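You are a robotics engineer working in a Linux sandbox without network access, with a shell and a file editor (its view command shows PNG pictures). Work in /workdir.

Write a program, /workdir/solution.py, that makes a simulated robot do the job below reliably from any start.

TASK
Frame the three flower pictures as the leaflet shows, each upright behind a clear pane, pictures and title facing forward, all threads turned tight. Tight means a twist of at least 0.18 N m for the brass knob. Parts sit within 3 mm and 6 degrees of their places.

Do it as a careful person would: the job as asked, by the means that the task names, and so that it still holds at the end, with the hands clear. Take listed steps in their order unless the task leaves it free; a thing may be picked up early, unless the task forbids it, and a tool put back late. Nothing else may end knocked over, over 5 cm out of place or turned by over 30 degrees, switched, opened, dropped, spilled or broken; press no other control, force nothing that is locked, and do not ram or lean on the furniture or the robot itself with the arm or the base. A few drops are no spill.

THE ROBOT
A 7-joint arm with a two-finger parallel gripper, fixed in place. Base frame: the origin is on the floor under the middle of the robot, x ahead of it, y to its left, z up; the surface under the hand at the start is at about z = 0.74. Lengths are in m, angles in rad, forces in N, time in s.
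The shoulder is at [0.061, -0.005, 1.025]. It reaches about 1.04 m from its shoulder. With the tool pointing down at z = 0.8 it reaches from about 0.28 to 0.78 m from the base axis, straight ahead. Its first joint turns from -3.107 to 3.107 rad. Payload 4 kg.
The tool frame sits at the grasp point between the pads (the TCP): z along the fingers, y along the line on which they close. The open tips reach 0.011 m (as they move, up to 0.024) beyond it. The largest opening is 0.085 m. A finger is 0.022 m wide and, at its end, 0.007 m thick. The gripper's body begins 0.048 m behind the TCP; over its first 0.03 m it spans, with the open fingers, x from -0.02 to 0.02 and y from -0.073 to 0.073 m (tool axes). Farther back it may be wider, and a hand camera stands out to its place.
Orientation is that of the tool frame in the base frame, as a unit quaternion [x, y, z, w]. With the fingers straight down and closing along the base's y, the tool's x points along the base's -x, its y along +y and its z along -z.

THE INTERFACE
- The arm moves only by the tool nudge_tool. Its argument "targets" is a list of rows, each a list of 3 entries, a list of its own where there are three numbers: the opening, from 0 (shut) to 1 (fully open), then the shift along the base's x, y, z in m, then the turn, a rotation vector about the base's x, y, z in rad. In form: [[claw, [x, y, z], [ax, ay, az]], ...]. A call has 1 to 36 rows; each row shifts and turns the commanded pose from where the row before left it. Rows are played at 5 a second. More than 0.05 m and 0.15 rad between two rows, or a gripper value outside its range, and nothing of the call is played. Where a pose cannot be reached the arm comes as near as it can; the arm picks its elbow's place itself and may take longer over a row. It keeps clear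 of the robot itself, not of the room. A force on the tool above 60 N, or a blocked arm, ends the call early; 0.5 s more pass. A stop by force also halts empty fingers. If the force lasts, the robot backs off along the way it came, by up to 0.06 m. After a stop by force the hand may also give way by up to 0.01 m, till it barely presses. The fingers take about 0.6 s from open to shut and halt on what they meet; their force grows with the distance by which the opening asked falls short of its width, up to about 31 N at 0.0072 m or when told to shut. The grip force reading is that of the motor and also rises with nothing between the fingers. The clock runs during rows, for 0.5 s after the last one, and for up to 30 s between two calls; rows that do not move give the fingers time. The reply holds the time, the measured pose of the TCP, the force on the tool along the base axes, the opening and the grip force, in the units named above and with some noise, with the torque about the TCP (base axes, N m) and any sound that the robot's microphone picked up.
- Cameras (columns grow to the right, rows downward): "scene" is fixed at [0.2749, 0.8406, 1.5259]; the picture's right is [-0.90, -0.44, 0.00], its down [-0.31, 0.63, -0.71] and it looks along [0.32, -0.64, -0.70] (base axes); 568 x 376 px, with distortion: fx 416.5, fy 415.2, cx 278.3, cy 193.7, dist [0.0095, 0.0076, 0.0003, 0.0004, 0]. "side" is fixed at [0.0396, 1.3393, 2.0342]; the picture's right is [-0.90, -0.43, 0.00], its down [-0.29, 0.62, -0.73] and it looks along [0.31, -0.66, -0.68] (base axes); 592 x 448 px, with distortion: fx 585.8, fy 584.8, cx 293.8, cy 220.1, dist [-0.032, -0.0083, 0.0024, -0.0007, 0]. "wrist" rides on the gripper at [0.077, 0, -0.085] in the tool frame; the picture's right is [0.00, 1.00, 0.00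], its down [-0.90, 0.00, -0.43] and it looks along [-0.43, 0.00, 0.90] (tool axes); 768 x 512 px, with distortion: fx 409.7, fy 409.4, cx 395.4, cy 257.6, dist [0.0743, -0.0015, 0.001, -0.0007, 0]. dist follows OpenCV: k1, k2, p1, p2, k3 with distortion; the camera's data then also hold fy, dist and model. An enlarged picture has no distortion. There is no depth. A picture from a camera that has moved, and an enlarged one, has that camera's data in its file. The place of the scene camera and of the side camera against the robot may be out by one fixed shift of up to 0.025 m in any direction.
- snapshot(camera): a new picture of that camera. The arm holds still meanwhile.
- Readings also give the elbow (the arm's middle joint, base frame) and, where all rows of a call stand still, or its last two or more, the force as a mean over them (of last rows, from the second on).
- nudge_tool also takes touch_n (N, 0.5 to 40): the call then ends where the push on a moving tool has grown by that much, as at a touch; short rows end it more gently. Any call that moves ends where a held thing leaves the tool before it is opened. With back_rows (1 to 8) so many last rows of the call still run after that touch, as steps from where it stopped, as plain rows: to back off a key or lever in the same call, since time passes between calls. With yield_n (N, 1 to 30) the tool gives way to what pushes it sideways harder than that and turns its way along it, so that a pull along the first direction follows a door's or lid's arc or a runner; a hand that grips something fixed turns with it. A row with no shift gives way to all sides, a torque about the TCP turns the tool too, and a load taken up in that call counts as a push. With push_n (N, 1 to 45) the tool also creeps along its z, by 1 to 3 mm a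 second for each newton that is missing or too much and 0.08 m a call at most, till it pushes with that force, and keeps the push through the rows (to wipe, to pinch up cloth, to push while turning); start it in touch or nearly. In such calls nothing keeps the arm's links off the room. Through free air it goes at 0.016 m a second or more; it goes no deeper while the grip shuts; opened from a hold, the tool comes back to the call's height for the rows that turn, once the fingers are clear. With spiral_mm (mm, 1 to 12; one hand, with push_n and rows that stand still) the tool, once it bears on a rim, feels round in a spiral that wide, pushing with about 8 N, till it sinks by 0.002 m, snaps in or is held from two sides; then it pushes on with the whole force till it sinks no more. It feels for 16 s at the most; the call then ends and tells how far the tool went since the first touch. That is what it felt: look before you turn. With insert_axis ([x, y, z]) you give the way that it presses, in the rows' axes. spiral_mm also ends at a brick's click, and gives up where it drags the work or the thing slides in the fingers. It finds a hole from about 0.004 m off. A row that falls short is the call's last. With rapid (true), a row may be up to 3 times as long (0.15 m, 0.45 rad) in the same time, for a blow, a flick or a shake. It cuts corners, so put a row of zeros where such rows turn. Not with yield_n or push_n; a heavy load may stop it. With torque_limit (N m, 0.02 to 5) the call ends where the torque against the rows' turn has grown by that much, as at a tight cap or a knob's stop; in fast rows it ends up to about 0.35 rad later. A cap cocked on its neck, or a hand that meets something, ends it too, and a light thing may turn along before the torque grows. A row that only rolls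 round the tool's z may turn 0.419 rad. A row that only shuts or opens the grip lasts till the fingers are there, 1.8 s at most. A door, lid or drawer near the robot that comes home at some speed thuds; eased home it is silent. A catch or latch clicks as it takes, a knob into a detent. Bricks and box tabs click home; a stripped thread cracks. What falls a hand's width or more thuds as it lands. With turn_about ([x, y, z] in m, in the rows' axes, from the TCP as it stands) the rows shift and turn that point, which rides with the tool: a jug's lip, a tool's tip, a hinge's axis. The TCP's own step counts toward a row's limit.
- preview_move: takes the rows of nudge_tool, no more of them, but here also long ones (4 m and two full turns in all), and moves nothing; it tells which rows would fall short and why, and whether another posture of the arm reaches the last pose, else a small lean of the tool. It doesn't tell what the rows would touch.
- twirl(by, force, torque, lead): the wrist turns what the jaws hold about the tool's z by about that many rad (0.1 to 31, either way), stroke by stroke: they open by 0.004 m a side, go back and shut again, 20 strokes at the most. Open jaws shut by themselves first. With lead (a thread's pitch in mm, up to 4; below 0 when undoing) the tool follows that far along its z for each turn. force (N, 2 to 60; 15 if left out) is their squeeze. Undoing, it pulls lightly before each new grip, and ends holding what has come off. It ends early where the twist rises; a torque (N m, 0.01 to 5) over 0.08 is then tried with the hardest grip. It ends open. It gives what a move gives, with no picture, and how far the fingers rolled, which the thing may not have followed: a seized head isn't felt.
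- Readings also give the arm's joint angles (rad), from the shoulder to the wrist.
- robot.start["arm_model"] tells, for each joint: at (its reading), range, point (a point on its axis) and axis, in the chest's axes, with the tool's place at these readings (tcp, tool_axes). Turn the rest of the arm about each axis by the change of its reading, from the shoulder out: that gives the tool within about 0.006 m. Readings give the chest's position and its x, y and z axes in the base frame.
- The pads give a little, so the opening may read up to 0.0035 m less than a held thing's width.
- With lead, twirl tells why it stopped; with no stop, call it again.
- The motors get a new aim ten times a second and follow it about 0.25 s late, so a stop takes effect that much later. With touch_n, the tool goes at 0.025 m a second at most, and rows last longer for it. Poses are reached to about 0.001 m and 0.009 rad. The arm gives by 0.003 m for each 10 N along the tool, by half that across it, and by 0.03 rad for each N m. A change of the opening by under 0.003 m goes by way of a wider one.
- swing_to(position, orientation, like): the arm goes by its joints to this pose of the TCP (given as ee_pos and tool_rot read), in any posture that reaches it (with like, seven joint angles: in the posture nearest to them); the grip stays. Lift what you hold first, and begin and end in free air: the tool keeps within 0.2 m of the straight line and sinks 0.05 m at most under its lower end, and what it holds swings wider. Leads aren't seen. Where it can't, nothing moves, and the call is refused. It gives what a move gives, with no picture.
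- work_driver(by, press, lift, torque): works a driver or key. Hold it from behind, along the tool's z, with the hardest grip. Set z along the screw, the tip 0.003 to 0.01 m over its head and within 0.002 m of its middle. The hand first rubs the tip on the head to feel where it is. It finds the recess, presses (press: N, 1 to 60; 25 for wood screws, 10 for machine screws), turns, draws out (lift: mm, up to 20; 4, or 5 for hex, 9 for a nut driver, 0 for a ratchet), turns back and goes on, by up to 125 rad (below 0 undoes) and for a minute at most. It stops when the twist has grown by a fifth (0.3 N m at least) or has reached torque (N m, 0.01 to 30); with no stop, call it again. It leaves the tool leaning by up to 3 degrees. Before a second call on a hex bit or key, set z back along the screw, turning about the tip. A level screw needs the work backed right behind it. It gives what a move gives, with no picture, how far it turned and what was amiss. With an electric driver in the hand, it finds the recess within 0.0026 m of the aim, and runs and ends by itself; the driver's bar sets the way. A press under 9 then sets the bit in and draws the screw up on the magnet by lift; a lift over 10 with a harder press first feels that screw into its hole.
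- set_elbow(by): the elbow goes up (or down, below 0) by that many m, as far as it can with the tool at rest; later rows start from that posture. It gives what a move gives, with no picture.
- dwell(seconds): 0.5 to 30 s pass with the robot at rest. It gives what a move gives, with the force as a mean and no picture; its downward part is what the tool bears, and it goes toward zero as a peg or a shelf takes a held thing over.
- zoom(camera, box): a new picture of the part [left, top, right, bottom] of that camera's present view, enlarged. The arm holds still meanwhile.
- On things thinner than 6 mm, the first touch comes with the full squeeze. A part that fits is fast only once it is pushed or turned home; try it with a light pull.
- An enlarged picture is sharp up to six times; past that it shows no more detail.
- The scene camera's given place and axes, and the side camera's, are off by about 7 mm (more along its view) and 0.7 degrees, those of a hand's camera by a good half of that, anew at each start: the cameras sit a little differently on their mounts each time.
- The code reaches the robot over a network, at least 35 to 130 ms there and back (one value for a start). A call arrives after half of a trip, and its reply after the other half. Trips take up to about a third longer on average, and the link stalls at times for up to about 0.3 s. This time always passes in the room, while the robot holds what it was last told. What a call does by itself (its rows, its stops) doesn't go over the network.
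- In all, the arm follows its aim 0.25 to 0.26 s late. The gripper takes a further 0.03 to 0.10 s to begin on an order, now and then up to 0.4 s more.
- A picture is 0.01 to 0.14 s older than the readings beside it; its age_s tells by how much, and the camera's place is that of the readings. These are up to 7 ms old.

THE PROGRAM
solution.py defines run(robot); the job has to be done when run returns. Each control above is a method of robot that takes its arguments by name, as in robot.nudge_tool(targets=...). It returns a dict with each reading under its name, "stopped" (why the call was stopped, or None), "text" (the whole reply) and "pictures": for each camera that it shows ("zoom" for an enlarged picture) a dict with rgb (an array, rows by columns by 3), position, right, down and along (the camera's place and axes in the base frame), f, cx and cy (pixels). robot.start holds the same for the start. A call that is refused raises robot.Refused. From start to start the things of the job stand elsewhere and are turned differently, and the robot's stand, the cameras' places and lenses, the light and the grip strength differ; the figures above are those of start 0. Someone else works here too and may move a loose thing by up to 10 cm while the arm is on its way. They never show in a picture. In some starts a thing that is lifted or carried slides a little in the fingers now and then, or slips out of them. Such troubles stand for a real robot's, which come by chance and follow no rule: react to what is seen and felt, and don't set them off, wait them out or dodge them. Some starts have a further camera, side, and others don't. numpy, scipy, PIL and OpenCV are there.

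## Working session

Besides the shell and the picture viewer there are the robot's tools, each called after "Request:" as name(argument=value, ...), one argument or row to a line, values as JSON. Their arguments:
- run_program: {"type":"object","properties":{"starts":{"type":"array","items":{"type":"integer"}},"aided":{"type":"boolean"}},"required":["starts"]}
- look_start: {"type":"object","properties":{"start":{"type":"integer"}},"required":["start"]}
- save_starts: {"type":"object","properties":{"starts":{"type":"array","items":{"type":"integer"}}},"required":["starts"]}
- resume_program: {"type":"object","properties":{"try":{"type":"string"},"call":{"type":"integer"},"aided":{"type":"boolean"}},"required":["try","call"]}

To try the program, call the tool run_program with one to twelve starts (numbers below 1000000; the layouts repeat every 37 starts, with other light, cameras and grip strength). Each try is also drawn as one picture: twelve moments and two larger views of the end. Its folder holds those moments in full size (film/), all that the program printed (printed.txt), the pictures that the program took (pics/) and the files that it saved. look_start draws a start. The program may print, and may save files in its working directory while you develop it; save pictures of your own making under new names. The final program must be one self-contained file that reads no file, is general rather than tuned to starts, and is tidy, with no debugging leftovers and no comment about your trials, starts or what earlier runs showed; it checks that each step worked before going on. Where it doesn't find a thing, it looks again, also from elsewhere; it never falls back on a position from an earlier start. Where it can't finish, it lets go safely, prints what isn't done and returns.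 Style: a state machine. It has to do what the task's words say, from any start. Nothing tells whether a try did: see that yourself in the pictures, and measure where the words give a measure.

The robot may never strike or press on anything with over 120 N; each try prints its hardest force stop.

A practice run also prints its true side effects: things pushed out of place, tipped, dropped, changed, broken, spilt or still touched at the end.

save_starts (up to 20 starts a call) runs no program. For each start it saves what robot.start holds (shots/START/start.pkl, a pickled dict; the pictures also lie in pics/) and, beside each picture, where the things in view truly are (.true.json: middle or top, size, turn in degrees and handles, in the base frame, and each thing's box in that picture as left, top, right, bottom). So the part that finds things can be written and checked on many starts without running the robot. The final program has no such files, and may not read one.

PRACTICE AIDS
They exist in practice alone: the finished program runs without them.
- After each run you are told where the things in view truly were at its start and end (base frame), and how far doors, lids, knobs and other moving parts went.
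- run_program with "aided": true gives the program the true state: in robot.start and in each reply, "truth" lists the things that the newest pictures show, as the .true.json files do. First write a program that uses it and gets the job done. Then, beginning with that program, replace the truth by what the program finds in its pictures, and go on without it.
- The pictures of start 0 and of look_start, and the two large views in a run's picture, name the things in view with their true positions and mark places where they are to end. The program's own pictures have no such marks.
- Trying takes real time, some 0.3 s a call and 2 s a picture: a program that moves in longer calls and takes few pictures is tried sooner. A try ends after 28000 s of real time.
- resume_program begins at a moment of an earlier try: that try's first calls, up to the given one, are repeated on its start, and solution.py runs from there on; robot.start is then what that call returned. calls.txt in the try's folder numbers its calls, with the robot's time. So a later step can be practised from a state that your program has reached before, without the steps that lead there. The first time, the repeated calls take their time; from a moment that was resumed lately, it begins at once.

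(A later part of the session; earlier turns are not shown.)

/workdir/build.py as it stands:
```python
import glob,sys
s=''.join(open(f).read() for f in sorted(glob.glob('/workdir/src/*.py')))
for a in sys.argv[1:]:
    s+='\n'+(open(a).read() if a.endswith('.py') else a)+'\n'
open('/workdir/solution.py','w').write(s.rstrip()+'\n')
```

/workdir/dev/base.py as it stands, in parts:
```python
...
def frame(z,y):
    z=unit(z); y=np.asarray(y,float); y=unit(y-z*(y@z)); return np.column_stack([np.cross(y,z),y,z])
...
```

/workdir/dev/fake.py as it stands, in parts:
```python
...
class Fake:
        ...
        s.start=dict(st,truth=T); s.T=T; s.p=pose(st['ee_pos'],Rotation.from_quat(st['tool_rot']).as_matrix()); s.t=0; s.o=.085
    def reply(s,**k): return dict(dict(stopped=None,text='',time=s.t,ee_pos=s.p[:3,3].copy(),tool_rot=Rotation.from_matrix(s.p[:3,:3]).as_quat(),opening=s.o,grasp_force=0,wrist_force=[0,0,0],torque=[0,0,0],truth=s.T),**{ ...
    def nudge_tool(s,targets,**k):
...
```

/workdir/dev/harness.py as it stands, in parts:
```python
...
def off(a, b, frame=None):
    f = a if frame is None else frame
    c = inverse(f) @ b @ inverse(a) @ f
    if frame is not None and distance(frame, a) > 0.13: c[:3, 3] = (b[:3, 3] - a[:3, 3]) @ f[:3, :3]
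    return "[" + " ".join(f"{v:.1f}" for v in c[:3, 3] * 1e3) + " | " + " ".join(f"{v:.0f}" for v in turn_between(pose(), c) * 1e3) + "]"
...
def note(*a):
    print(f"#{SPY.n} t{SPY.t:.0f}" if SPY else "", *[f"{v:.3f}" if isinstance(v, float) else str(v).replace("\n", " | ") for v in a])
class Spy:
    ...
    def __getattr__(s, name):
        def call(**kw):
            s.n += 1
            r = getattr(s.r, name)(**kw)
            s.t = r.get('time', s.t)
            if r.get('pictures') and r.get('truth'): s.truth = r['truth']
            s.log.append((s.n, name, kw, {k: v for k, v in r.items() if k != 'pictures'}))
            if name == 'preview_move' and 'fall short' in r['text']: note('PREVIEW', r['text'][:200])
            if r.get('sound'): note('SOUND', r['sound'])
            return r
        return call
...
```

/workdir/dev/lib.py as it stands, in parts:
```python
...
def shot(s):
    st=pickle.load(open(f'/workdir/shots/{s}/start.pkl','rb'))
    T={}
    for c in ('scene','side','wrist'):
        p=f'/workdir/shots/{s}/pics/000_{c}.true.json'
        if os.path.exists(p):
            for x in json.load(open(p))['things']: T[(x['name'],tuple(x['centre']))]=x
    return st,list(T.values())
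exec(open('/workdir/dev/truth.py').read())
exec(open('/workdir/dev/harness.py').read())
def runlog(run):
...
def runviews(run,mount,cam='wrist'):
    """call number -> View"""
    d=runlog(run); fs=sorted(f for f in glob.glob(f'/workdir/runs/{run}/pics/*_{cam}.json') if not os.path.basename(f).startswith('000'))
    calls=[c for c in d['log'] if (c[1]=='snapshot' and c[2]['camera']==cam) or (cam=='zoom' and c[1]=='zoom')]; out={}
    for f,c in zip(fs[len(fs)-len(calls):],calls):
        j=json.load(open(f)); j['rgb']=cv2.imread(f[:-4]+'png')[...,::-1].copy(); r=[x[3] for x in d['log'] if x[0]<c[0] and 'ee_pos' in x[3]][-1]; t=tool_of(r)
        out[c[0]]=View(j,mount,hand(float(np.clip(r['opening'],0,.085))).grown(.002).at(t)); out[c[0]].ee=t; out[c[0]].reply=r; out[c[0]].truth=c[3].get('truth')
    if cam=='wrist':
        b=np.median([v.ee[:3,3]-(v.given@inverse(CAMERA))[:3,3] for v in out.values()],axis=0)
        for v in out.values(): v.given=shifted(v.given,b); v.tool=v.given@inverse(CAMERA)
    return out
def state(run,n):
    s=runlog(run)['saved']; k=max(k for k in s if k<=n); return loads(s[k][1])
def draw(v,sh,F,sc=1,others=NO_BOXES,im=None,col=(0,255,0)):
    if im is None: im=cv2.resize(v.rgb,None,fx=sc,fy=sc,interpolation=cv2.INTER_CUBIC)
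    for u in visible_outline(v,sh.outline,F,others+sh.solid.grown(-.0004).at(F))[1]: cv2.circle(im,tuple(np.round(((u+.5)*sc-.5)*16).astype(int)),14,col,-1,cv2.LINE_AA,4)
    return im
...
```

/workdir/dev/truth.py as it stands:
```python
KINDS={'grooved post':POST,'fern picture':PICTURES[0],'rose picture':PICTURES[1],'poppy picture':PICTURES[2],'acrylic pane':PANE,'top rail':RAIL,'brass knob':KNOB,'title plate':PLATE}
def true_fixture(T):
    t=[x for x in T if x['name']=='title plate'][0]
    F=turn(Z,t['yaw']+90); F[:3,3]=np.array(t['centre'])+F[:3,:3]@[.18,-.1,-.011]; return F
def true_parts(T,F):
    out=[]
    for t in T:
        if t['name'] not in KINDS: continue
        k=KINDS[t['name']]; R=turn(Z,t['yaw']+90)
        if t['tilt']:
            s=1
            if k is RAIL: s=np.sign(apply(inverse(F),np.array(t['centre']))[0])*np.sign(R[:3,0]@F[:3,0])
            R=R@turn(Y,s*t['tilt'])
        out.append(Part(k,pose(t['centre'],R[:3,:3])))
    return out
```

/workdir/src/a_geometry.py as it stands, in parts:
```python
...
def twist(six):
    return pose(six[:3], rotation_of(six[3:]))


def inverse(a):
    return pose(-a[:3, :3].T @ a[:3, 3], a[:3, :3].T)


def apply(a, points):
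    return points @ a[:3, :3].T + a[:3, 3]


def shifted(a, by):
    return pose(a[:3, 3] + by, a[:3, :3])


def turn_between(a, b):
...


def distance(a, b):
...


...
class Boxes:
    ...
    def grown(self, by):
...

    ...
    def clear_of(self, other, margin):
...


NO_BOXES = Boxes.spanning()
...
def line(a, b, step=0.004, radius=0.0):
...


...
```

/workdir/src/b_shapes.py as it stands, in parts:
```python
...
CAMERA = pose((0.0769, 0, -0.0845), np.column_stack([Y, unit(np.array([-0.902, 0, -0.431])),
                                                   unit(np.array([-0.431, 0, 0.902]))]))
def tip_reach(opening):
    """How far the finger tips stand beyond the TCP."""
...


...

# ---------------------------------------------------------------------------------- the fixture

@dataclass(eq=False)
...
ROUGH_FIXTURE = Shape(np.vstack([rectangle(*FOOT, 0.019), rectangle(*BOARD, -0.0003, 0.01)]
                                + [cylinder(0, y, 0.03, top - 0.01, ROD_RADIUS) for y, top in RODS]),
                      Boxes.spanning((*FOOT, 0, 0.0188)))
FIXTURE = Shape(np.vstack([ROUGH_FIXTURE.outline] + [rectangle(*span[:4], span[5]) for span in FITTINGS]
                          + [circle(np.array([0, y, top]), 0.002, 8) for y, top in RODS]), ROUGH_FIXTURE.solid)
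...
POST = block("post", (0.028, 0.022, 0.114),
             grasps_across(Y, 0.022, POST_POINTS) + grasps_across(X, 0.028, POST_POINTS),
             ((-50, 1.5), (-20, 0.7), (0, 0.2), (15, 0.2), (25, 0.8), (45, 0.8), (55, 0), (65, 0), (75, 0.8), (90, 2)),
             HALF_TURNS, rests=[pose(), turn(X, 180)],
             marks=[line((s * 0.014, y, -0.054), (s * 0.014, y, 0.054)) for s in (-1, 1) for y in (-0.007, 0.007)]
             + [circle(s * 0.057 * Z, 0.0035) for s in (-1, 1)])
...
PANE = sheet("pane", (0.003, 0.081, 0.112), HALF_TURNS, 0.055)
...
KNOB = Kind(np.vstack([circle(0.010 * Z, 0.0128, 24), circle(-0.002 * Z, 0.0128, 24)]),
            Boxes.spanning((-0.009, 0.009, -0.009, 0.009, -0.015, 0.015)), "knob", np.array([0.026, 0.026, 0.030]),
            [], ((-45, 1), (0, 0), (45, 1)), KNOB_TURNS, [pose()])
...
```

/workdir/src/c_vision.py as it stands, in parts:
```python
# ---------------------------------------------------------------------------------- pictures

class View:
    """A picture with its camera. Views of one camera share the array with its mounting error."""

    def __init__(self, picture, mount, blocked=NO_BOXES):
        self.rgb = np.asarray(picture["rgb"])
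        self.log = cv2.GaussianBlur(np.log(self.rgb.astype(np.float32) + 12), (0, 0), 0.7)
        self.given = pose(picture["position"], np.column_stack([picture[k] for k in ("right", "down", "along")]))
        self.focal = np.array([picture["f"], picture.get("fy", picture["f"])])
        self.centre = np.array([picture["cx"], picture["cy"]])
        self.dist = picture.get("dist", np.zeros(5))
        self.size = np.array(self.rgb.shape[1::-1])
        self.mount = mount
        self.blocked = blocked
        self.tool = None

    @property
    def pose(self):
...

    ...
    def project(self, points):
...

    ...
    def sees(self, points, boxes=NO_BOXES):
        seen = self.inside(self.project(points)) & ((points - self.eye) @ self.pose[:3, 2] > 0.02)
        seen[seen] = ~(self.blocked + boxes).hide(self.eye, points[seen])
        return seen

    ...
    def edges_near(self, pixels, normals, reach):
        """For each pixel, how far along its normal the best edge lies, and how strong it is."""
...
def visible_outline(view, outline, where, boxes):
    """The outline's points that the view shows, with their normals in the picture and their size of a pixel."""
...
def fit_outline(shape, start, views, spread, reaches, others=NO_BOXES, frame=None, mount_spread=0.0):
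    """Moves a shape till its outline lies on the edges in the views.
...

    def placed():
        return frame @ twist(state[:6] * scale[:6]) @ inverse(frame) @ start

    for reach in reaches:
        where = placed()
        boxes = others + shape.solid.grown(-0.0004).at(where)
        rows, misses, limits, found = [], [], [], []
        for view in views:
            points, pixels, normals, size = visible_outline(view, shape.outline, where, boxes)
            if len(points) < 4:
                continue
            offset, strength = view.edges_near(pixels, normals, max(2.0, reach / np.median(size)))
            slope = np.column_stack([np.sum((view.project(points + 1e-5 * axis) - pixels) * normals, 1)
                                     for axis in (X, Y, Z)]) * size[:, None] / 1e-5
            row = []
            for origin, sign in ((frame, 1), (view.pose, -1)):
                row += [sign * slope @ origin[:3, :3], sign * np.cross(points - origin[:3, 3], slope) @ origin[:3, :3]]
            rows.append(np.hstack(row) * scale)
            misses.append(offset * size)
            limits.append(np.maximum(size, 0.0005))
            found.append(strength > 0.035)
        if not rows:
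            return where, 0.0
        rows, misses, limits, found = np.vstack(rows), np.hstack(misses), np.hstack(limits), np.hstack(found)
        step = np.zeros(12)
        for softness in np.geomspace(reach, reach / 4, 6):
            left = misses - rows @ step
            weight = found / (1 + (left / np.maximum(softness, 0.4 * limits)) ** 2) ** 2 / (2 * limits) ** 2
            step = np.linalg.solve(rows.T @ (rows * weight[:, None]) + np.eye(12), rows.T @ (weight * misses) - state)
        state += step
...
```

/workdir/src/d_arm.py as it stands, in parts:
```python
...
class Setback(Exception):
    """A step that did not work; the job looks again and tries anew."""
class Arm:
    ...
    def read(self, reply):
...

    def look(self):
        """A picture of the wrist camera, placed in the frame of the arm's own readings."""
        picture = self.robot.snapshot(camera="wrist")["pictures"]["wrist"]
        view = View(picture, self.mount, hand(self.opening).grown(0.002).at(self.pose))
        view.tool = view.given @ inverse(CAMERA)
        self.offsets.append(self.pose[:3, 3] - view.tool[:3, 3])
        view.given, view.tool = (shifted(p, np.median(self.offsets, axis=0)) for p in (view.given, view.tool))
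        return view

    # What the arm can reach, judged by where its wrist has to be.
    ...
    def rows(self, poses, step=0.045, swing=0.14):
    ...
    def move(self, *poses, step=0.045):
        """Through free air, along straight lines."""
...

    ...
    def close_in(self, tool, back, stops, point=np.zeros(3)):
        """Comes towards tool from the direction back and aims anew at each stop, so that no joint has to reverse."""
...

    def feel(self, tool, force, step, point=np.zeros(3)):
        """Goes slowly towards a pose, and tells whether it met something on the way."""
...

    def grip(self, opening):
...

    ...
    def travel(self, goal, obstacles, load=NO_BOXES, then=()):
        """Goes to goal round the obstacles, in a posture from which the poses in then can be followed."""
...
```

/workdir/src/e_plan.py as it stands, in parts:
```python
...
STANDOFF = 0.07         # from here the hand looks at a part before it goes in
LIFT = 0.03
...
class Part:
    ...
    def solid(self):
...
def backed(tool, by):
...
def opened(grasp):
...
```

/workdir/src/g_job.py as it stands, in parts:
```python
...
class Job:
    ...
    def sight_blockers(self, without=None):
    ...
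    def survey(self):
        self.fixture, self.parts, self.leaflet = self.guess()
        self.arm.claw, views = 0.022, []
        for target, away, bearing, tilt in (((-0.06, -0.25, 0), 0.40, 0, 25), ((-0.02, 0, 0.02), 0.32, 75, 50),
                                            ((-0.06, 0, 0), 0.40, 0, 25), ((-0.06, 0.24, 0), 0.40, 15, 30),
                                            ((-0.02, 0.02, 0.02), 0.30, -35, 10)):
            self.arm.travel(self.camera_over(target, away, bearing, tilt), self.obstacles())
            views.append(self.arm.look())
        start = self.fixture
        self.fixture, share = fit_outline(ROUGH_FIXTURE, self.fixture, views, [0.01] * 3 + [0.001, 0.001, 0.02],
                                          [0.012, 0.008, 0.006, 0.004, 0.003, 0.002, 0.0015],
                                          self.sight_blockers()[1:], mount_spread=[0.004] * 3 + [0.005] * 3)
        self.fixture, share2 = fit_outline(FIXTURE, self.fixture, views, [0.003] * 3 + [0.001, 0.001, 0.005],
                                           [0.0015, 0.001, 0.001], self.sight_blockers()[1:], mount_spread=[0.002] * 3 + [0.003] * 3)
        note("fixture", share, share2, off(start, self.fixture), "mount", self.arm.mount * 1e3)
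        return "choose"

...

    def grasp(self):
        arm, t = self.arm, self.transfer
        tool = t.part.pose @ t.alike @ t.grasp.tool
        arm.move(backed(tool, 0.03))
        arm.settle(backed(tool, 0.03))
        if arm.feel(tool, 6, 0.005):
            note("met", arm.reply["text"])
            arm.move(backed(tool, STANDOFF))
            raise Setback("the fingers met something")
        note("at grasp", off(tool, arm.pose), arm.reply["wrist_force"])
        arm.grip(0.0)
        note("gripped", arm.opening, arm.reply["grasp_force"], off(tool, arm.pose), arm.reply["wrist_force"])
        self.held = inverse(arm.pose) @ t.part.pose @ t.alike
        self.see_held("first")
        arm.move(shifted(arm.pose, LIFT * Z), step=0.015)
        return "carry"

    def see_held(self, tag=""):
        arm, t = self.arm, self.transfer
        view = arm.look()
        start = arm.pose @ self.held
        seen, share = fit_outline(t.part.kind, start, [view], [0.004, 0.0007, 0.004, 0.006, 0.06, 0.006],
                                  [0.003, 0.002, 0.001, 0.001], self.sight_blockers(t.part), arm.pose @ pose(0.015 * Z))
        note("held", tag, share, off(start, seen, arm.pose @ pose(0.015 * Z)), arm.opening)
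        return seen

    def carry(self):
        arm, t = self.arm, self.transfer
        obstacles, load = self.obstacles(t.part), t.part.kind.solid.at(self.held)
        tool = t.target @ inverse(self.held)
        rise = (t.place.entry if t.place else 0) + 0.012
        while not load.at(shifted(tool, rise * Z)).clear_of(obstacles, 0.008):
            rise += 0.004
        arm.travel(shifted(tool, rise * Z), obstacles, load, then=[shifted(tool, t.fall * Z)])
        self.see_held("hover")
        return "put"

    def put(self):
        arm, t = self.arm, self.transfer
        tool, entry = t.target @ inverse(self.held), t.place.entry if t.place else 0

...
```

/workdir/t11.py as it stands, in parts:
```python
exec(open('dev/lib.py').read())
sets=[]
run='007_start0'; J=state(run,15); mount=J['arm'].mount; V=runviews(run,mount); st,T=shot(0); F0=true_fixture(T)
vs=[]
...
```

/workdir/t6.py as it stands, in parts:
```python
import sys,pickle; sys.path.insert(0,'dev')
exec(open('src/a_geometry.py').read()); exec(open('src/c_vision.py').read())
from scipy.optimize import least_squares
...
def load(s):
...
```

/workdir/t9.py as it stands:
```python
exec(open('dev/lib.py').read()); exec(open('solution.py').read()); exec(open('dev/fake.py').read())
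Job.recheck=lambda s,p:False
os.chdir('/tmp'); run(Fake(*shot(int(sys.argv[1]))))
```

View /workdir/pics/m.png

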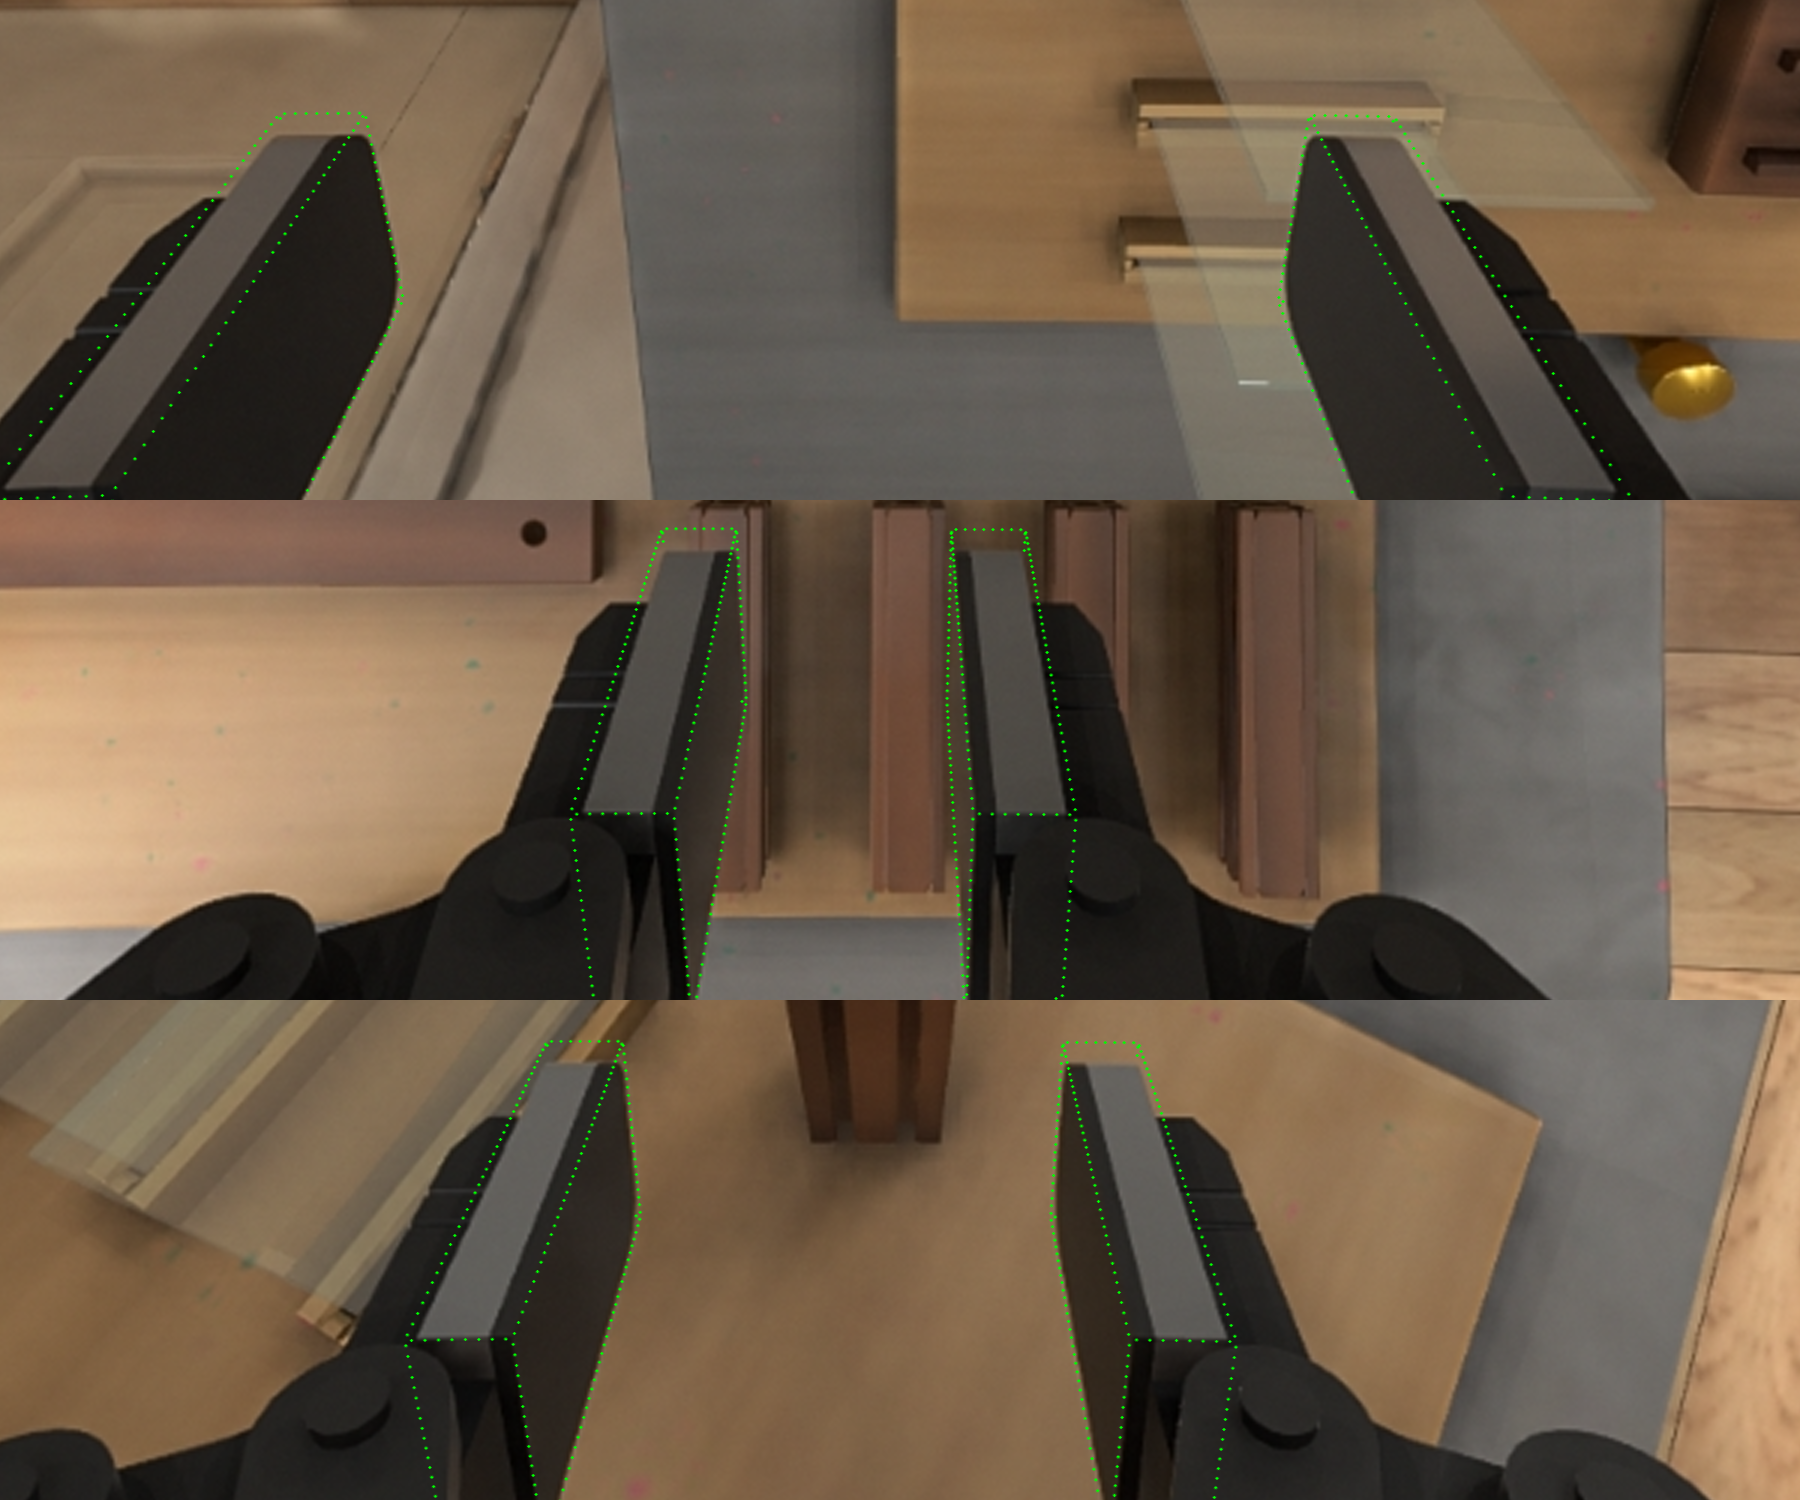

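```bash
cd /workdir && python - <<'E'
s=open('src/b_shapes.py').read()
s=s.replace('''# ---------------------------------------------------------------------------------- the fixture
''','''def finger_outline(opening):
    """The edges of the pads that the wrist camera sees, in the tool frame."""
    tip, half, lines = tip_reach(opening), opening / 2, []
    for s in (-1, 1):
        inner, outer = s * (half + 0.0015), s * (half + 0.0068)
        lines += [line((0.011, y, tip - 0.036), (0.011, y, tip - 0.008), 0.003) for y in (inner, outer)]
        lines += [line((x, inner + s * 0.001, z), (x, outer - s * 0.001, z), 0.0008)
                  for x, z in ((0.011, tip - 0.038), (0.0095, tip - 0.0015))]
        lines += [line((-0.011, s * half, tip - 0.02), (-0.011, s * half, tip - 0.006), 0.003),
                  line((-0.006, s * half, tip), (0.006, s * half, tip), 0.003)]
    return np.vstack(lines)


# ---------------------------------------------------------------------------------- the fixture
''')
open('src/b_shapes.py','w').write(s)
s=open('src/c_vision.py').read()
s=s.replace('''    def __init__(self, picture, mount, blocked=NO_BOXES):''','''    def __init__(self, picture, mount, opening=None):''')
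s=s.replace('''        self.blocked = blocked
        self.tool = None
''','''        self.opening = opening      # of the fingers in a picture of the wrist camera

    @property
    def tool(self):
        return self.given @ inverse(CAMERA)

    @property
    def hand(self):
        return NO_BOXES if self.opening is None else hand(self.opening, 0.002).grown(0.0003).at(self.tool)
''')
s=s.replace("~(self.blocked + boxes).hide","~boxes.hide")
old=s[s.index("        for view in views:\n            points, pixels, normals, size = visible_outline"):s.index("        if not rows:")]
new='''        sights = [(view, shape.outline, where, boxes + view.hand, 1) for view in views]
        if np.any(mount_spread):
            sights += [(view, finger_outline(view.opening), view.tool, NO_BOXES, 0)
                       for view in views if view.opening and view.opening > 0.02]
        for view, outline, at, blockers, moving in sights:
            points, pixels, normals, size = visible_outline(view, outline, at, blockers)
            if len(points) < 4:
                continue
            offset, strength = view.edges_near(pixels, normals, max(2.0, reach / np.median(size)))
            slope = np.column_stack([np.sum((view.project(points + 1e-5 * axis) - pixels) * normals, 1)
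                                     for axis in (X, Y, Z)]) * size[:, None] / 1e-5
            row = []
            for origin, sign in ((frame, moving), (view.pose, -1)):
                row += [sign * slope @ origin[:3, :3], sign * np.cross(points - origin[:3, 3], slope) @ origin[:3, :3]]
            rows.append(np.hstack(row) * scale)
            misses.append(offset * size)
            limits.append(np.maximum(size, 0.0005))
            found.append(strength > 0.035)
'''
s=s.replace(old,new)
open('src/c_vision.py','w').write(s)
s=open('src/d_arm.py').read()
old=s[s.index("        view = View(picture, self.mount"):s.index("        return view\n")]
new='''        view = View(picture, self.mount, self.opening)
        self.offsets.append(self.pose[:3, 3] - view.tool[:3, 3])
        view.given = shifted(view.given, np.median(self.offsets, axis=0))
'''
s=s.replace(old,new)
open('src/d_arm.py','w').write(s)
s=open('dev/lib.py').read()
s=s.replace("View(j,mount,hand(float(np.clip(r['opening'],0,.085))).grown(.002).at(t))","View(j,mount,float(np.clip(r['opening'],0,.085)))").replace("; v.tool=v.given@inverse(CAMERA)","")
s=s.replace("visible_outline(v,sh.outline,F,others+sh","visible_outline(v,sh.outline,F,others+v.hand+sh")
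s+='''
def cviews(s,mount):
    S=pickle.load(open(f'/workdir/dev/C{s}.pkl','rb')); vs=[View(S[k],mount,0.0) for k in 'abcdef']
    o=np.median([S[k]['p']-v.tool[:3,3] for k,v in zip('abcdef',vs)],axis=0)
    vs.append(View(S['start']['wrist'],mount,.085))
    for v in vs: v.given=shifted(v.given,o)
    return pose(S['O'],S['Y']),S['truth'],vs
'''
open('dev/lib.py','w').write(s)
E
cat > t10.py <<'E'
exec(open('dev/lib.py').read())
run='007_start0'; V=runviews(run,np.array([5.058,-3.142,2.062,1.762,-5.269,-2.832])*1e-3)
st,T=shot(0); v0=View(st['pictures']['wrist'],V[3].mount,.0852); v0.given=shifted(v0.given,[.0007,.0012,.0002])
for v in (v0,V[3],V[9],V[18],V[38],V[107]):
    o=finger_outline(v.opening); p,px,nr,size=visible_outline(v,o,v.tool,NO_BOXES)
    of,stg=v.edges_near(px,nr,3); e=np.cumsum([0,9,9,4,4,5,4,9,9,4,4,5,4]); print(v.opening,len(o),len(p),np.array([np.median((of*size)[a:b])*1e3 for a,b in zip(e,e[1:])]).round(2))
E
python t10.py
```

```text
0.0852 70 70 [ 0.05 -0.09 -0.59 -0.24  0.07 -0.02 -0.24 -0.11 -0.25  0.24 -0.25 -0.14]
0.0218 70 70 [ 0.06 -0.12 -0.08  0.17  0.04  0.14 -0.22 -0.04  0.02  0.   -0.1   0.23]
0.0218 70 70 [ 0.08 -0.11 -0.07  0.16  0.09  0.15 -0.21 -0.02  0.03 -0.11 -0.23 -0.26]
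0.0378 70 70 [ 0.07 -0.1   0.11  0.06  0.06  0.13 -0.23 -0.06  0.08  0.16 -0.13 -0.24]
0.0384 70 70 [-0.02 -0.18 -0.08 -0.02 -0.03  0.05 -0.1   0.07  0.12  0.04 -0.05 -0.1 ]
0.0438 70 70 [ 0.17  0.02 -0.1   0.    0.16  0.28 -0.3  -0.12  0.13 -0.1  -0.3  -0.32]
```

```bash
cd /workdir && cat > t10.py <<'E'
exec(open('dev/lib.py').read())
def calib(F,vs,blk):
    F,q1=fit_outline(ROUGH_FIXTURE,F,vs,[0.01]*3+[0.0005,0.0005,0.02],[0.012,0.008,0.006,0.004,0.003,0.002],blk,mount_spread=[0.004]*3+[0.005]*3)
    F,q2=fit_outline(FIXTURE,F,vs,[.003]*3+[.0005,.0005,.005],[.0015,.001,.001],blk,mount_spread=[.002]*3+[.003]*3)
    return F,round(q1,2),round(q2,2)
for s in (1,3,5,16):
    m=np.zeros(6); F0,T,vs=cviews(s,m); blk=sum((p.solid for p in true_parts(T,F0) if p.kind is not PANE),NO_BOXES)
    F,*q=calib(F0,vs,blk); print(s,off(F0,F),q,m*1e3)
run='007_start0'; mount=np.zeros(6); V=runviews(run,mount)
st,T=shot(0); F0=true_fixture(T); blk=sum((p.solid for p in true_parts(T,F0) if p.kind is not PANE),NO_BOXES)
F,*q=calib(F0,[V[n] for n in (3,6,9,12,15)],blk)
print(off(F0,F),q,mount*1e3)
for n,v in V.items():
    j=state(run,n); 
    b=sum((p.solid for p in j['parts'] if p.kind is not PANE),NO_BOXES)
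    if j['held'] is not None: b=b+POST.solid.at(v.tool@j['held'])
    G,q=fit_outline(FIXTURE,F,[v],[.002,.002,.0003]+[.0003,.0003,.001],[.002,.0015,.001,.001],b); print(n,'fixture',off(F,G),round(q,2),end='; ')
E
time python t10.py
```

```text
1 [0.1 0.0 -0.9 | 0 0 0] [0.93, 0.95] [-0.839 -2.725  2.571 -2.692  3.025  2.935]
3 [0.2 0.4 -0.1 | 0 -0 -0] [0.96, 0.96] [ 1.046 -1.424 -4.096  1.779 -3.164  9.438]
5 [-0.2 -0.1 -0.7 | -0 0 -1] [0.94, 0.91] [-2.755 -4.357  2.398 -0.432 -2.501  1.906]
16 [0.2 0.2 -0.7 | 0 -0 1] [0.95, 0.93] [ 1.749  2.496  2.638  3.998 -0.694 -5.453]
[0.1 -0.2 -0.6 | -0 0 0] [0.97, 0.96] [ 4.962 -3.008  2.257  2.358 -5.131 -3.225]
3 fixture [0.1 0.2 -0.0 | 0 0 0] 0.97; 6 fixture [-0.0 0.1 -0.0 | -0 0 -0] 0.93; 9 fixture [-0.1 -0.0 0.0 | -0 0 -0] 0.96; 12 fixture [0.2 -0.1 -0.0 | -0 0 -0] 0.84; 15 fixture [-0.0 -0.0 -0.0 | 0 0 0] 0.95; 18 fixture [-0.4 1.1 -0.0 | 0 -0 -0] 0.72; 25 fixture [-0.6 0.7 0.0 | -0 0 -0] 0.86; 29 fixture [-0.3 0.2 -0.0 | 0 0 -0] 1.0; 38 fixture [0.2 -0.1 0.0 | 0 0 -0] 0.9; 41 fixture [0.2 0.4 -0.0 | 0 -0 -0] 1.0; 48 fixture [0.0 0.4 -0.0 | 0 -0 -0] 1.0; 52 fixture [-0.4 -0.4 -0.0 | 0 0 -0] 0.76; 61 fixture [0.3 -0.5 0.0 | 0 0 0] 0.83; 64 fixture [-0.2 0.7 -0.0 | -0 -0 -0] 0.95; 71 fixture [-0.3 0.5 -0.0 | 0 -0 -0] 0.98; 75 fixture [0.2 -0.7 0.0 | -0 0 0] 1.0; 84 fixture [0.5 -0.9 0.0 | -0 0 0] 0.89; 87 fixture [-0.4 0.5 -0.0 | 0 -0 -0] 0.96; 93 fixture [-0.7 0.5 -0.0 | 0 -0 -0] 0.96; 97 fixture [0.5 0.2 0.0 | -0 -0 0] 0.88; 104 fixture [-0.0 0.1 0.0 | -0 -0 0] 0.83; 107 fixture [0.2 0.3 0.0 | 0 -0 -0] 0.9; 114 fixture [-0.2 0.5 0.0 | -0 -0 -0] 0.87; 119 fixture [-0.1 0.5 -0.1 | -0 -0 0] 0.92; 124 fixture [0.3 -0.3 0.1 | 0 0 0] 0.91; 
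real	0m7.435s
user	0m7.204s
sys	0m0.380s
```

```bash
cd /workdir && python - <<'E'
s=open('src/g_job.py').read()
s=s.replace("[0.01] * 3 + [0.001, 0.001, 0.02]","[0.01] * 3 + [0.0005, 0.0005, 0.02]").replace("[0.003] * 3 + [0.001, 0.001, 0.005]","[0.003] * 3 + [0.0005, 0.0005, 0.005]")
old=s[s.index("    def grasp(self):"):]
new='''    def grasp(self):
        arm, t = self.arm, self.transfer
        tool = t.part.pose @ t.alike @ t.grasp.tool
        arm.close_in(tool, -tool[:3, 2], (0.045, 0.03))
        if arm.feel(tool, 6, 0.005):
            note("met", arm.reply["text"])
            arm.move(backed(tool, STANDOFF))
            raise Setback("the fingers met something")
        note("at grasp", off(tool, arm.pose), arm.reply["wrist_force"])
        arm.grip(0.0)
        note("gripped", arm.opening, arm.reply["grasp_force"], off(tool, arm.pose), arm.reply["wrist_force"])
        slip = inverse(arm.pose) @ tool
        self.held = twist(np.r_[slip[:3, 3] * (1, 0, 1), turn_between(pose(), slip) * Y]) @ inverse(t.grasp.tool)
        self.see_held("first")
        arm.move(shifted(arm.pose, LIFT * Z), step=0.015)
        return "carry"

    def see_held(self, tag=""):
        arm, t = self.arm, self.transfer
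        view = arm.look()
        start, pads = view.tool @ self.held, view.tool @ pose(0.015 * Z)
        seen, share = fit_outline(t.part.kind, start, [view], [0.003, 0.0004, 0.003, 0.004, 0.04, 0.004],
                                  [0.003, 0.002, 0.001, 0.001], self.sight_blockers(t.part), pads)
        note("held", tag, share, off(start, seen, pads), "end", off(start, seen, start @ pose(-t.part.kind.size[2] / 2 * Z)), arm.opening)
        return inverse(view.tool) @ seen, share

    def carry(self):
        arm, t = self.arm, self.transfer
        obstacles, load = self.obstacles(t.part), t.part.kind.solid.at(self.held)
        tool = t.target @ inverse(self.held)
        rise = (t.place.entry if t.place else 0) + 0.02
        while not load.at(shifted(tool, rise * Z)).clear_of(obstacles, 0.008):
            rise += 0.004
        arm.travel(shifted(tool, rise * Z), obstacles, load, then=[shifted(tool, t.fall * Z)])
        self.tries = 0
        return "put"

    def put(self):
        arm, t = self.arm, self.transfer
        held, share = self.see_held("hover")
        if share > 0.6 and distance(held @ pose(-t.part.kind.size[2] / 2 * Z), self.held @ pose(-t.part.kind.size[2] / 2 * Z)) > 0.002:
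            self.held = held
        dither = self.fixture[:3, :3] @ [(0, 0, 0), (0.0015, 0, 0), (-0.0015, 0, 0), (0, 0.0015, 0), (0, -0.0015, 0)][self.tries]
        tool, entry = shifted(t.target, dither) @ inverse(self.held), t.place.entry if t.place else 0
        end = apply(self.held, -t.part.kind.size[2] / 2 * Z)

        def above(height):
            return shifted(tool, height * Z)

        def miss():
            return ((apply(arm.pose, end) - apply(tool, end)) @ self.fixture[:3, :3] * 1e3).round(1), (turn_between(tool, arm.pose) * 1e3).round(), arm.reply["wrist_force"], arm.reply["torque"]

        arm.close_in(tool, Z, (entry + 0.011, entry + 0.004), end)
        note("over", *miss())
        if t.part.kind is KNOB and t.place:
            return "done"
        if entry > 0.01:
            met = arm.feel(above(entry - 0.008), 6, 0.002, end)
            note("entry", met, *miss())
            if met:
                arm.look()
                arm.move(above(entry + 0.02))
                self.tries += 1
                return "put"
            met = arm.feel(above(t.fall or 0.007), 10, 0.005, end)
            note("down", met, *miss())
        if not t.fall or entry <= 0.01:
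            met = arm.feel(above(t.fall or -0.003), 5, 0.0015, end)
            note("seat", met, *miss())
        arm.grip(opened(t.grasp))
        t.part.pose, t.part.place, self.held = t.target, t.place, None
        arm.move(backed(arm.pose, STANDOFF), step=0.025)
        seen, share = fit_outline(t.part.kind, t.target, [arm.look()], [0.002, 0.002, 0.004, 0.01, 0.01, 0.03],
                                  [0.003, 0.002, 0.001, 0.001], self.sight_blockers(t.part))
        note("put", share, off(t.target, seen))
        return "choose"


'''
s=s.replace(old,new)
open('src/g_job.py','w').write(s)
s=open('dev/harness.py').read()
s=s.replace("            if r.get('sound'): note('SOUND', r['sound'])\n","            if r.get('sound') or r.get('heard'): note('SOUND', r.get('sound'), r.get('heard'))\n            if name == 'set_elbow': note('ELBOW', r['elbow'], r['joint angles'], r['ee_pos'], r['text'][:100])\n")
open('dev/harness.py','w').write(s)
s=open('dev/fake.py').read()
s=s.replace("truth=s.T),**","truth=s.T,elbow=[0,0,1.4]),**")
open('dev/fake.py','w').write(s)
E
python build.py dev/truth.py dev/harness.py dev/run1.py RESUME=None && time python t9.py 0 | tail -5
```

```text
#274 t352 held first 0.000 [-0.0 -0.0 0.0 | -0 -0 0] end [-0.0 0.0 -0.0 | -0 0 -0] 0.000
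#275 t353 == carry [0, 0, 0, 0, 0, 0, 0]
#277 t357 == put [0, 0, 0, 0, 0, 0, 0]
#278 t357 held hover 0.000 [0.0 0.0 -0.0 | -0 -0 0] end [-0.0 -0.0 0.0 | 0 0 -0] 0.000
#280 t359 over [ 0.  0. 14.] [0. 0. 0.] [0, 0, 0] [0, 0, 0]
real	0m18.025s
user	0m17.762s
sys	0m0.412s
```

Request:
run_program(
  starts=[0],
  aided=true,
)

```text
start 0: the program ran to its end; ended at 403 s after 282 calls; force stops 0; side effects: tf knob0 is still touched; picture: runs/008_start0/film.png
truly, at the start (base frame, m): grooved post middle [0.512, 0.07, 0.766], turned -90.0 degrees; grooved post middle [0.512, 0.015, 0.766], turned -90.0 degrees; grooved post middle [0.512, -0.04, 0.766], turned -90.0 degrees; grooved post middle [0.512, -0.095, 0.766], turned -90.0 degrees; fern picture middle [0.595, 0.615, 0.808], turned -90.0 degrees; acrylic pane middle [0.625, -0.015, 0.808], turned -90.0 degrees; rose picture middle [0.485, 0.545, 0.808], turned -90.0 degrees; acrylic pane middle [0.68, -0.015, 0.808], turned -90.0 degrees; poppy picture middle [0.705, 0.535, 0.808], turned -90.0 degrees; acrylic pane middle [0.735, -0.015, 0.808], turned -90.0 degrees; top rail middle [0.56, 0.275, 0.759], turned -90.0 degrees; title plate middle [0.485, 0.375, 0.763], turned -90.0 degrees; brass knob middle [0.423, 0.187, 0.755], turned -68.0 degrees; brass knob middle [0.784, 0.13, 0.755], turned -32.0 degrees
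truly, at the end (base frame, m): grooved post middle [0.665, 0.419, 0.829], turned -90.0 degrees; grooved post middle [0.665, 0.227, 0.829], turned -89.0 degrees; grooved post middle [0.666, 0.131, 0.829], turned -89.0 degrees; grooved post middle [0.665, 0.323, 0.829], turned -91.0 degrees; fern picture middle [0.672, 0.371, 0.828], turned -90.0 degrees; acrylic pane middle [0.659, 0.372, 0.828], turned -90.0 degrees; rose picture middle [0.672, 0.275, 0.828], turned -90.0 degrees; acrylic pane middle [0.659, 0.276, 0.828], turned -90.0 degrees; poppy picture middle [0.672, 0.178, 0.828], turned -90.0 degrees; acrylic pane middle [0.659, 0.178, 0.828], turned -90.0 degrees; top rail middle [0.665, 0.276, 0.893], turned -90.0 degrees; title plate middle [0.485, 0.375, 0.763], turned -90.0 degrees; brass knob middle [0.665, 0.419, 0.929], turned -30.0 degrees; brass knob middle [0.784, 0.13, 0.755], turned -32.0 degrees; frame foot middle [0.657, 0.275, 0.831], turned -90.0 degrees; framing board middle [0.605, 0.275, 0.753], turned -90.0 degrees
5, 0.3, -0.9] [0.0, -0.01, 0.06]
#244 t354 seat True [-0.4 -1.1  0.2] [ 1. -3.  4.] [-0.5, -1.0, -0.3] [0.2, -0.01, 0.04]
#247 t356 put 1.000 [-0.7 -0.0 -1.8 | -2 -0 8]
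#247 t356 == choose [-0.155, 1.056, -1.19, 1.491, 0.929, 1.126, 0.452]
#247 t356 plan top rail [-0.124  0.006  0.007] to [-0.     0.     0.141] tilt 55 cost 0.400 fall 0.000
#247 t356 == approach [-0.155, 1.056, -1.19, 1.491, 0.929, 1.126, 0.452]
#250 t364 ELBOW [0.3879, -0.122, 1.2603] [-0.332, 0.984, -0.354, 1.709, -0.925, 0.869, 2.435] [0.5418, 0.2018, 0.8166] time: 364.1 | ee_pos: [0.5418, 0.2018, 0.8166] | tool_rot: [0.628, 0.627, 0.323, -0.328] | wrist_force: [-
#251 t364 seen 0.976 [-0.7 -1.0 -0.1 | -0 -0 4]
#251 t364 == grasp [-0.332, 0.984, -0.354, 1.709, -0.925, 0.869, 2.435]
#254 t368 at grasp [1.5 -0.7 -0.1 | 4 -2 6] [-0.6, 0.3, -0.5]
#255 t370 gripped 0.032 30.800 [1.3 -0.5 -0.3 | 0 0 4] [-0.1, -0.9, 3.0]
#256 t370 held first 0.937 [-0.5 -0.3 1.5 | 3 5 -2] end [-0.4 1.0 -1.2 | 5 0 3] 0.032
#257 t371 == carry [-0.246, 1.011, -0.401, 1.724, -1.0, 0.763, 2.443]
#259 t374 == put [-0.14, 0.923, -0.29, 1.166, -0.806, 1.175, 1.901]
#260 t374 held hover 0.941 [-0.5 -0.2 1.3 | 2 13 -2] end [-0.3 1.0 -1.0 | 13 0 3] 0.032
#262 t376 over [-0.1  0.4 27.1] [-0. -1. -1.] [-0.4, 0.4, -1.9] [0.0, 0.01, 0.01]
#263 t378 entry False [-0.1  1.3 15.3] [-1. -1. -2.] [0.1, -1.6, -0.6] [-0.01, 0.0, 0.07]
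#264 t379 down False [-0.1  1.1 13.8] [ 2. -5.  1.] [-1.1, 0.5, 8.3] [-0.05, 0.01, 0.0]
#265 t380 seat True [-0.2  1.1 13.6] [12. -6.  2.] [0.2, -0.4, 0.5] [0.1, -0.01, 0.02]
#268 t383 put 0.967 [0.2 0.8 -0.6 | 5 -0 1]
#268 t383 == choose [-0.225, 0.918, -0.274, 1.141, -0.785, 1.272, 1.932]
#268 t383 plan knob [-0.242 -0.088  0.003] to [-0.     0.144  0.163] tilt 20 cost 0.444 fall 0.000
#268 t383 == approach [-0.225, 0.918, -0.274, 1.141, -0.785, 1.272, 1.932]
#271 t391 seen 0.745 [0.2 -0.1 -0.0 | -0 0 -0]
#271 t391 == grasp [1.349, 0.59, 0.757, 2.077, -0.099, 0.541, -1.278]
#274 t395 at grasp [1.0 -0.0 -0.9 | -3 1 -2] [-0.7, -0.4, 0.1]
#275 t396 gripped 0.026 30.300 [0.9 -0.0 -1.2 | -3 1 -2] [0.0, 0.4, 0.8]
#276 t396 held first 0.889 [-0.5 -0.1 -0.0 | 0 -4 0] end [-0.6 0.1 -0.2 | 0 4 -0] 0.026
#277 t398 == carry [1.227, 0.658, 0.684, 2.094, -0.138, 0.429, -1.211]
#279 t401 == put [0.838, 0.923, 0.426, 0.742, -0.145, 1.225, -0.592]
#280 t401 held hover 0.917 [-0.8 -0.1 -0.1 | 0 -6 0] end [-0.9 0.1 -0.1 | 0 6 -0] 0.026
#282 t403 over [-0.1  0.1 14.1] [ 4. -2.  1.] [-0.2, 0.2, -0.6] [-0.01, 0.02, 0.03]
```

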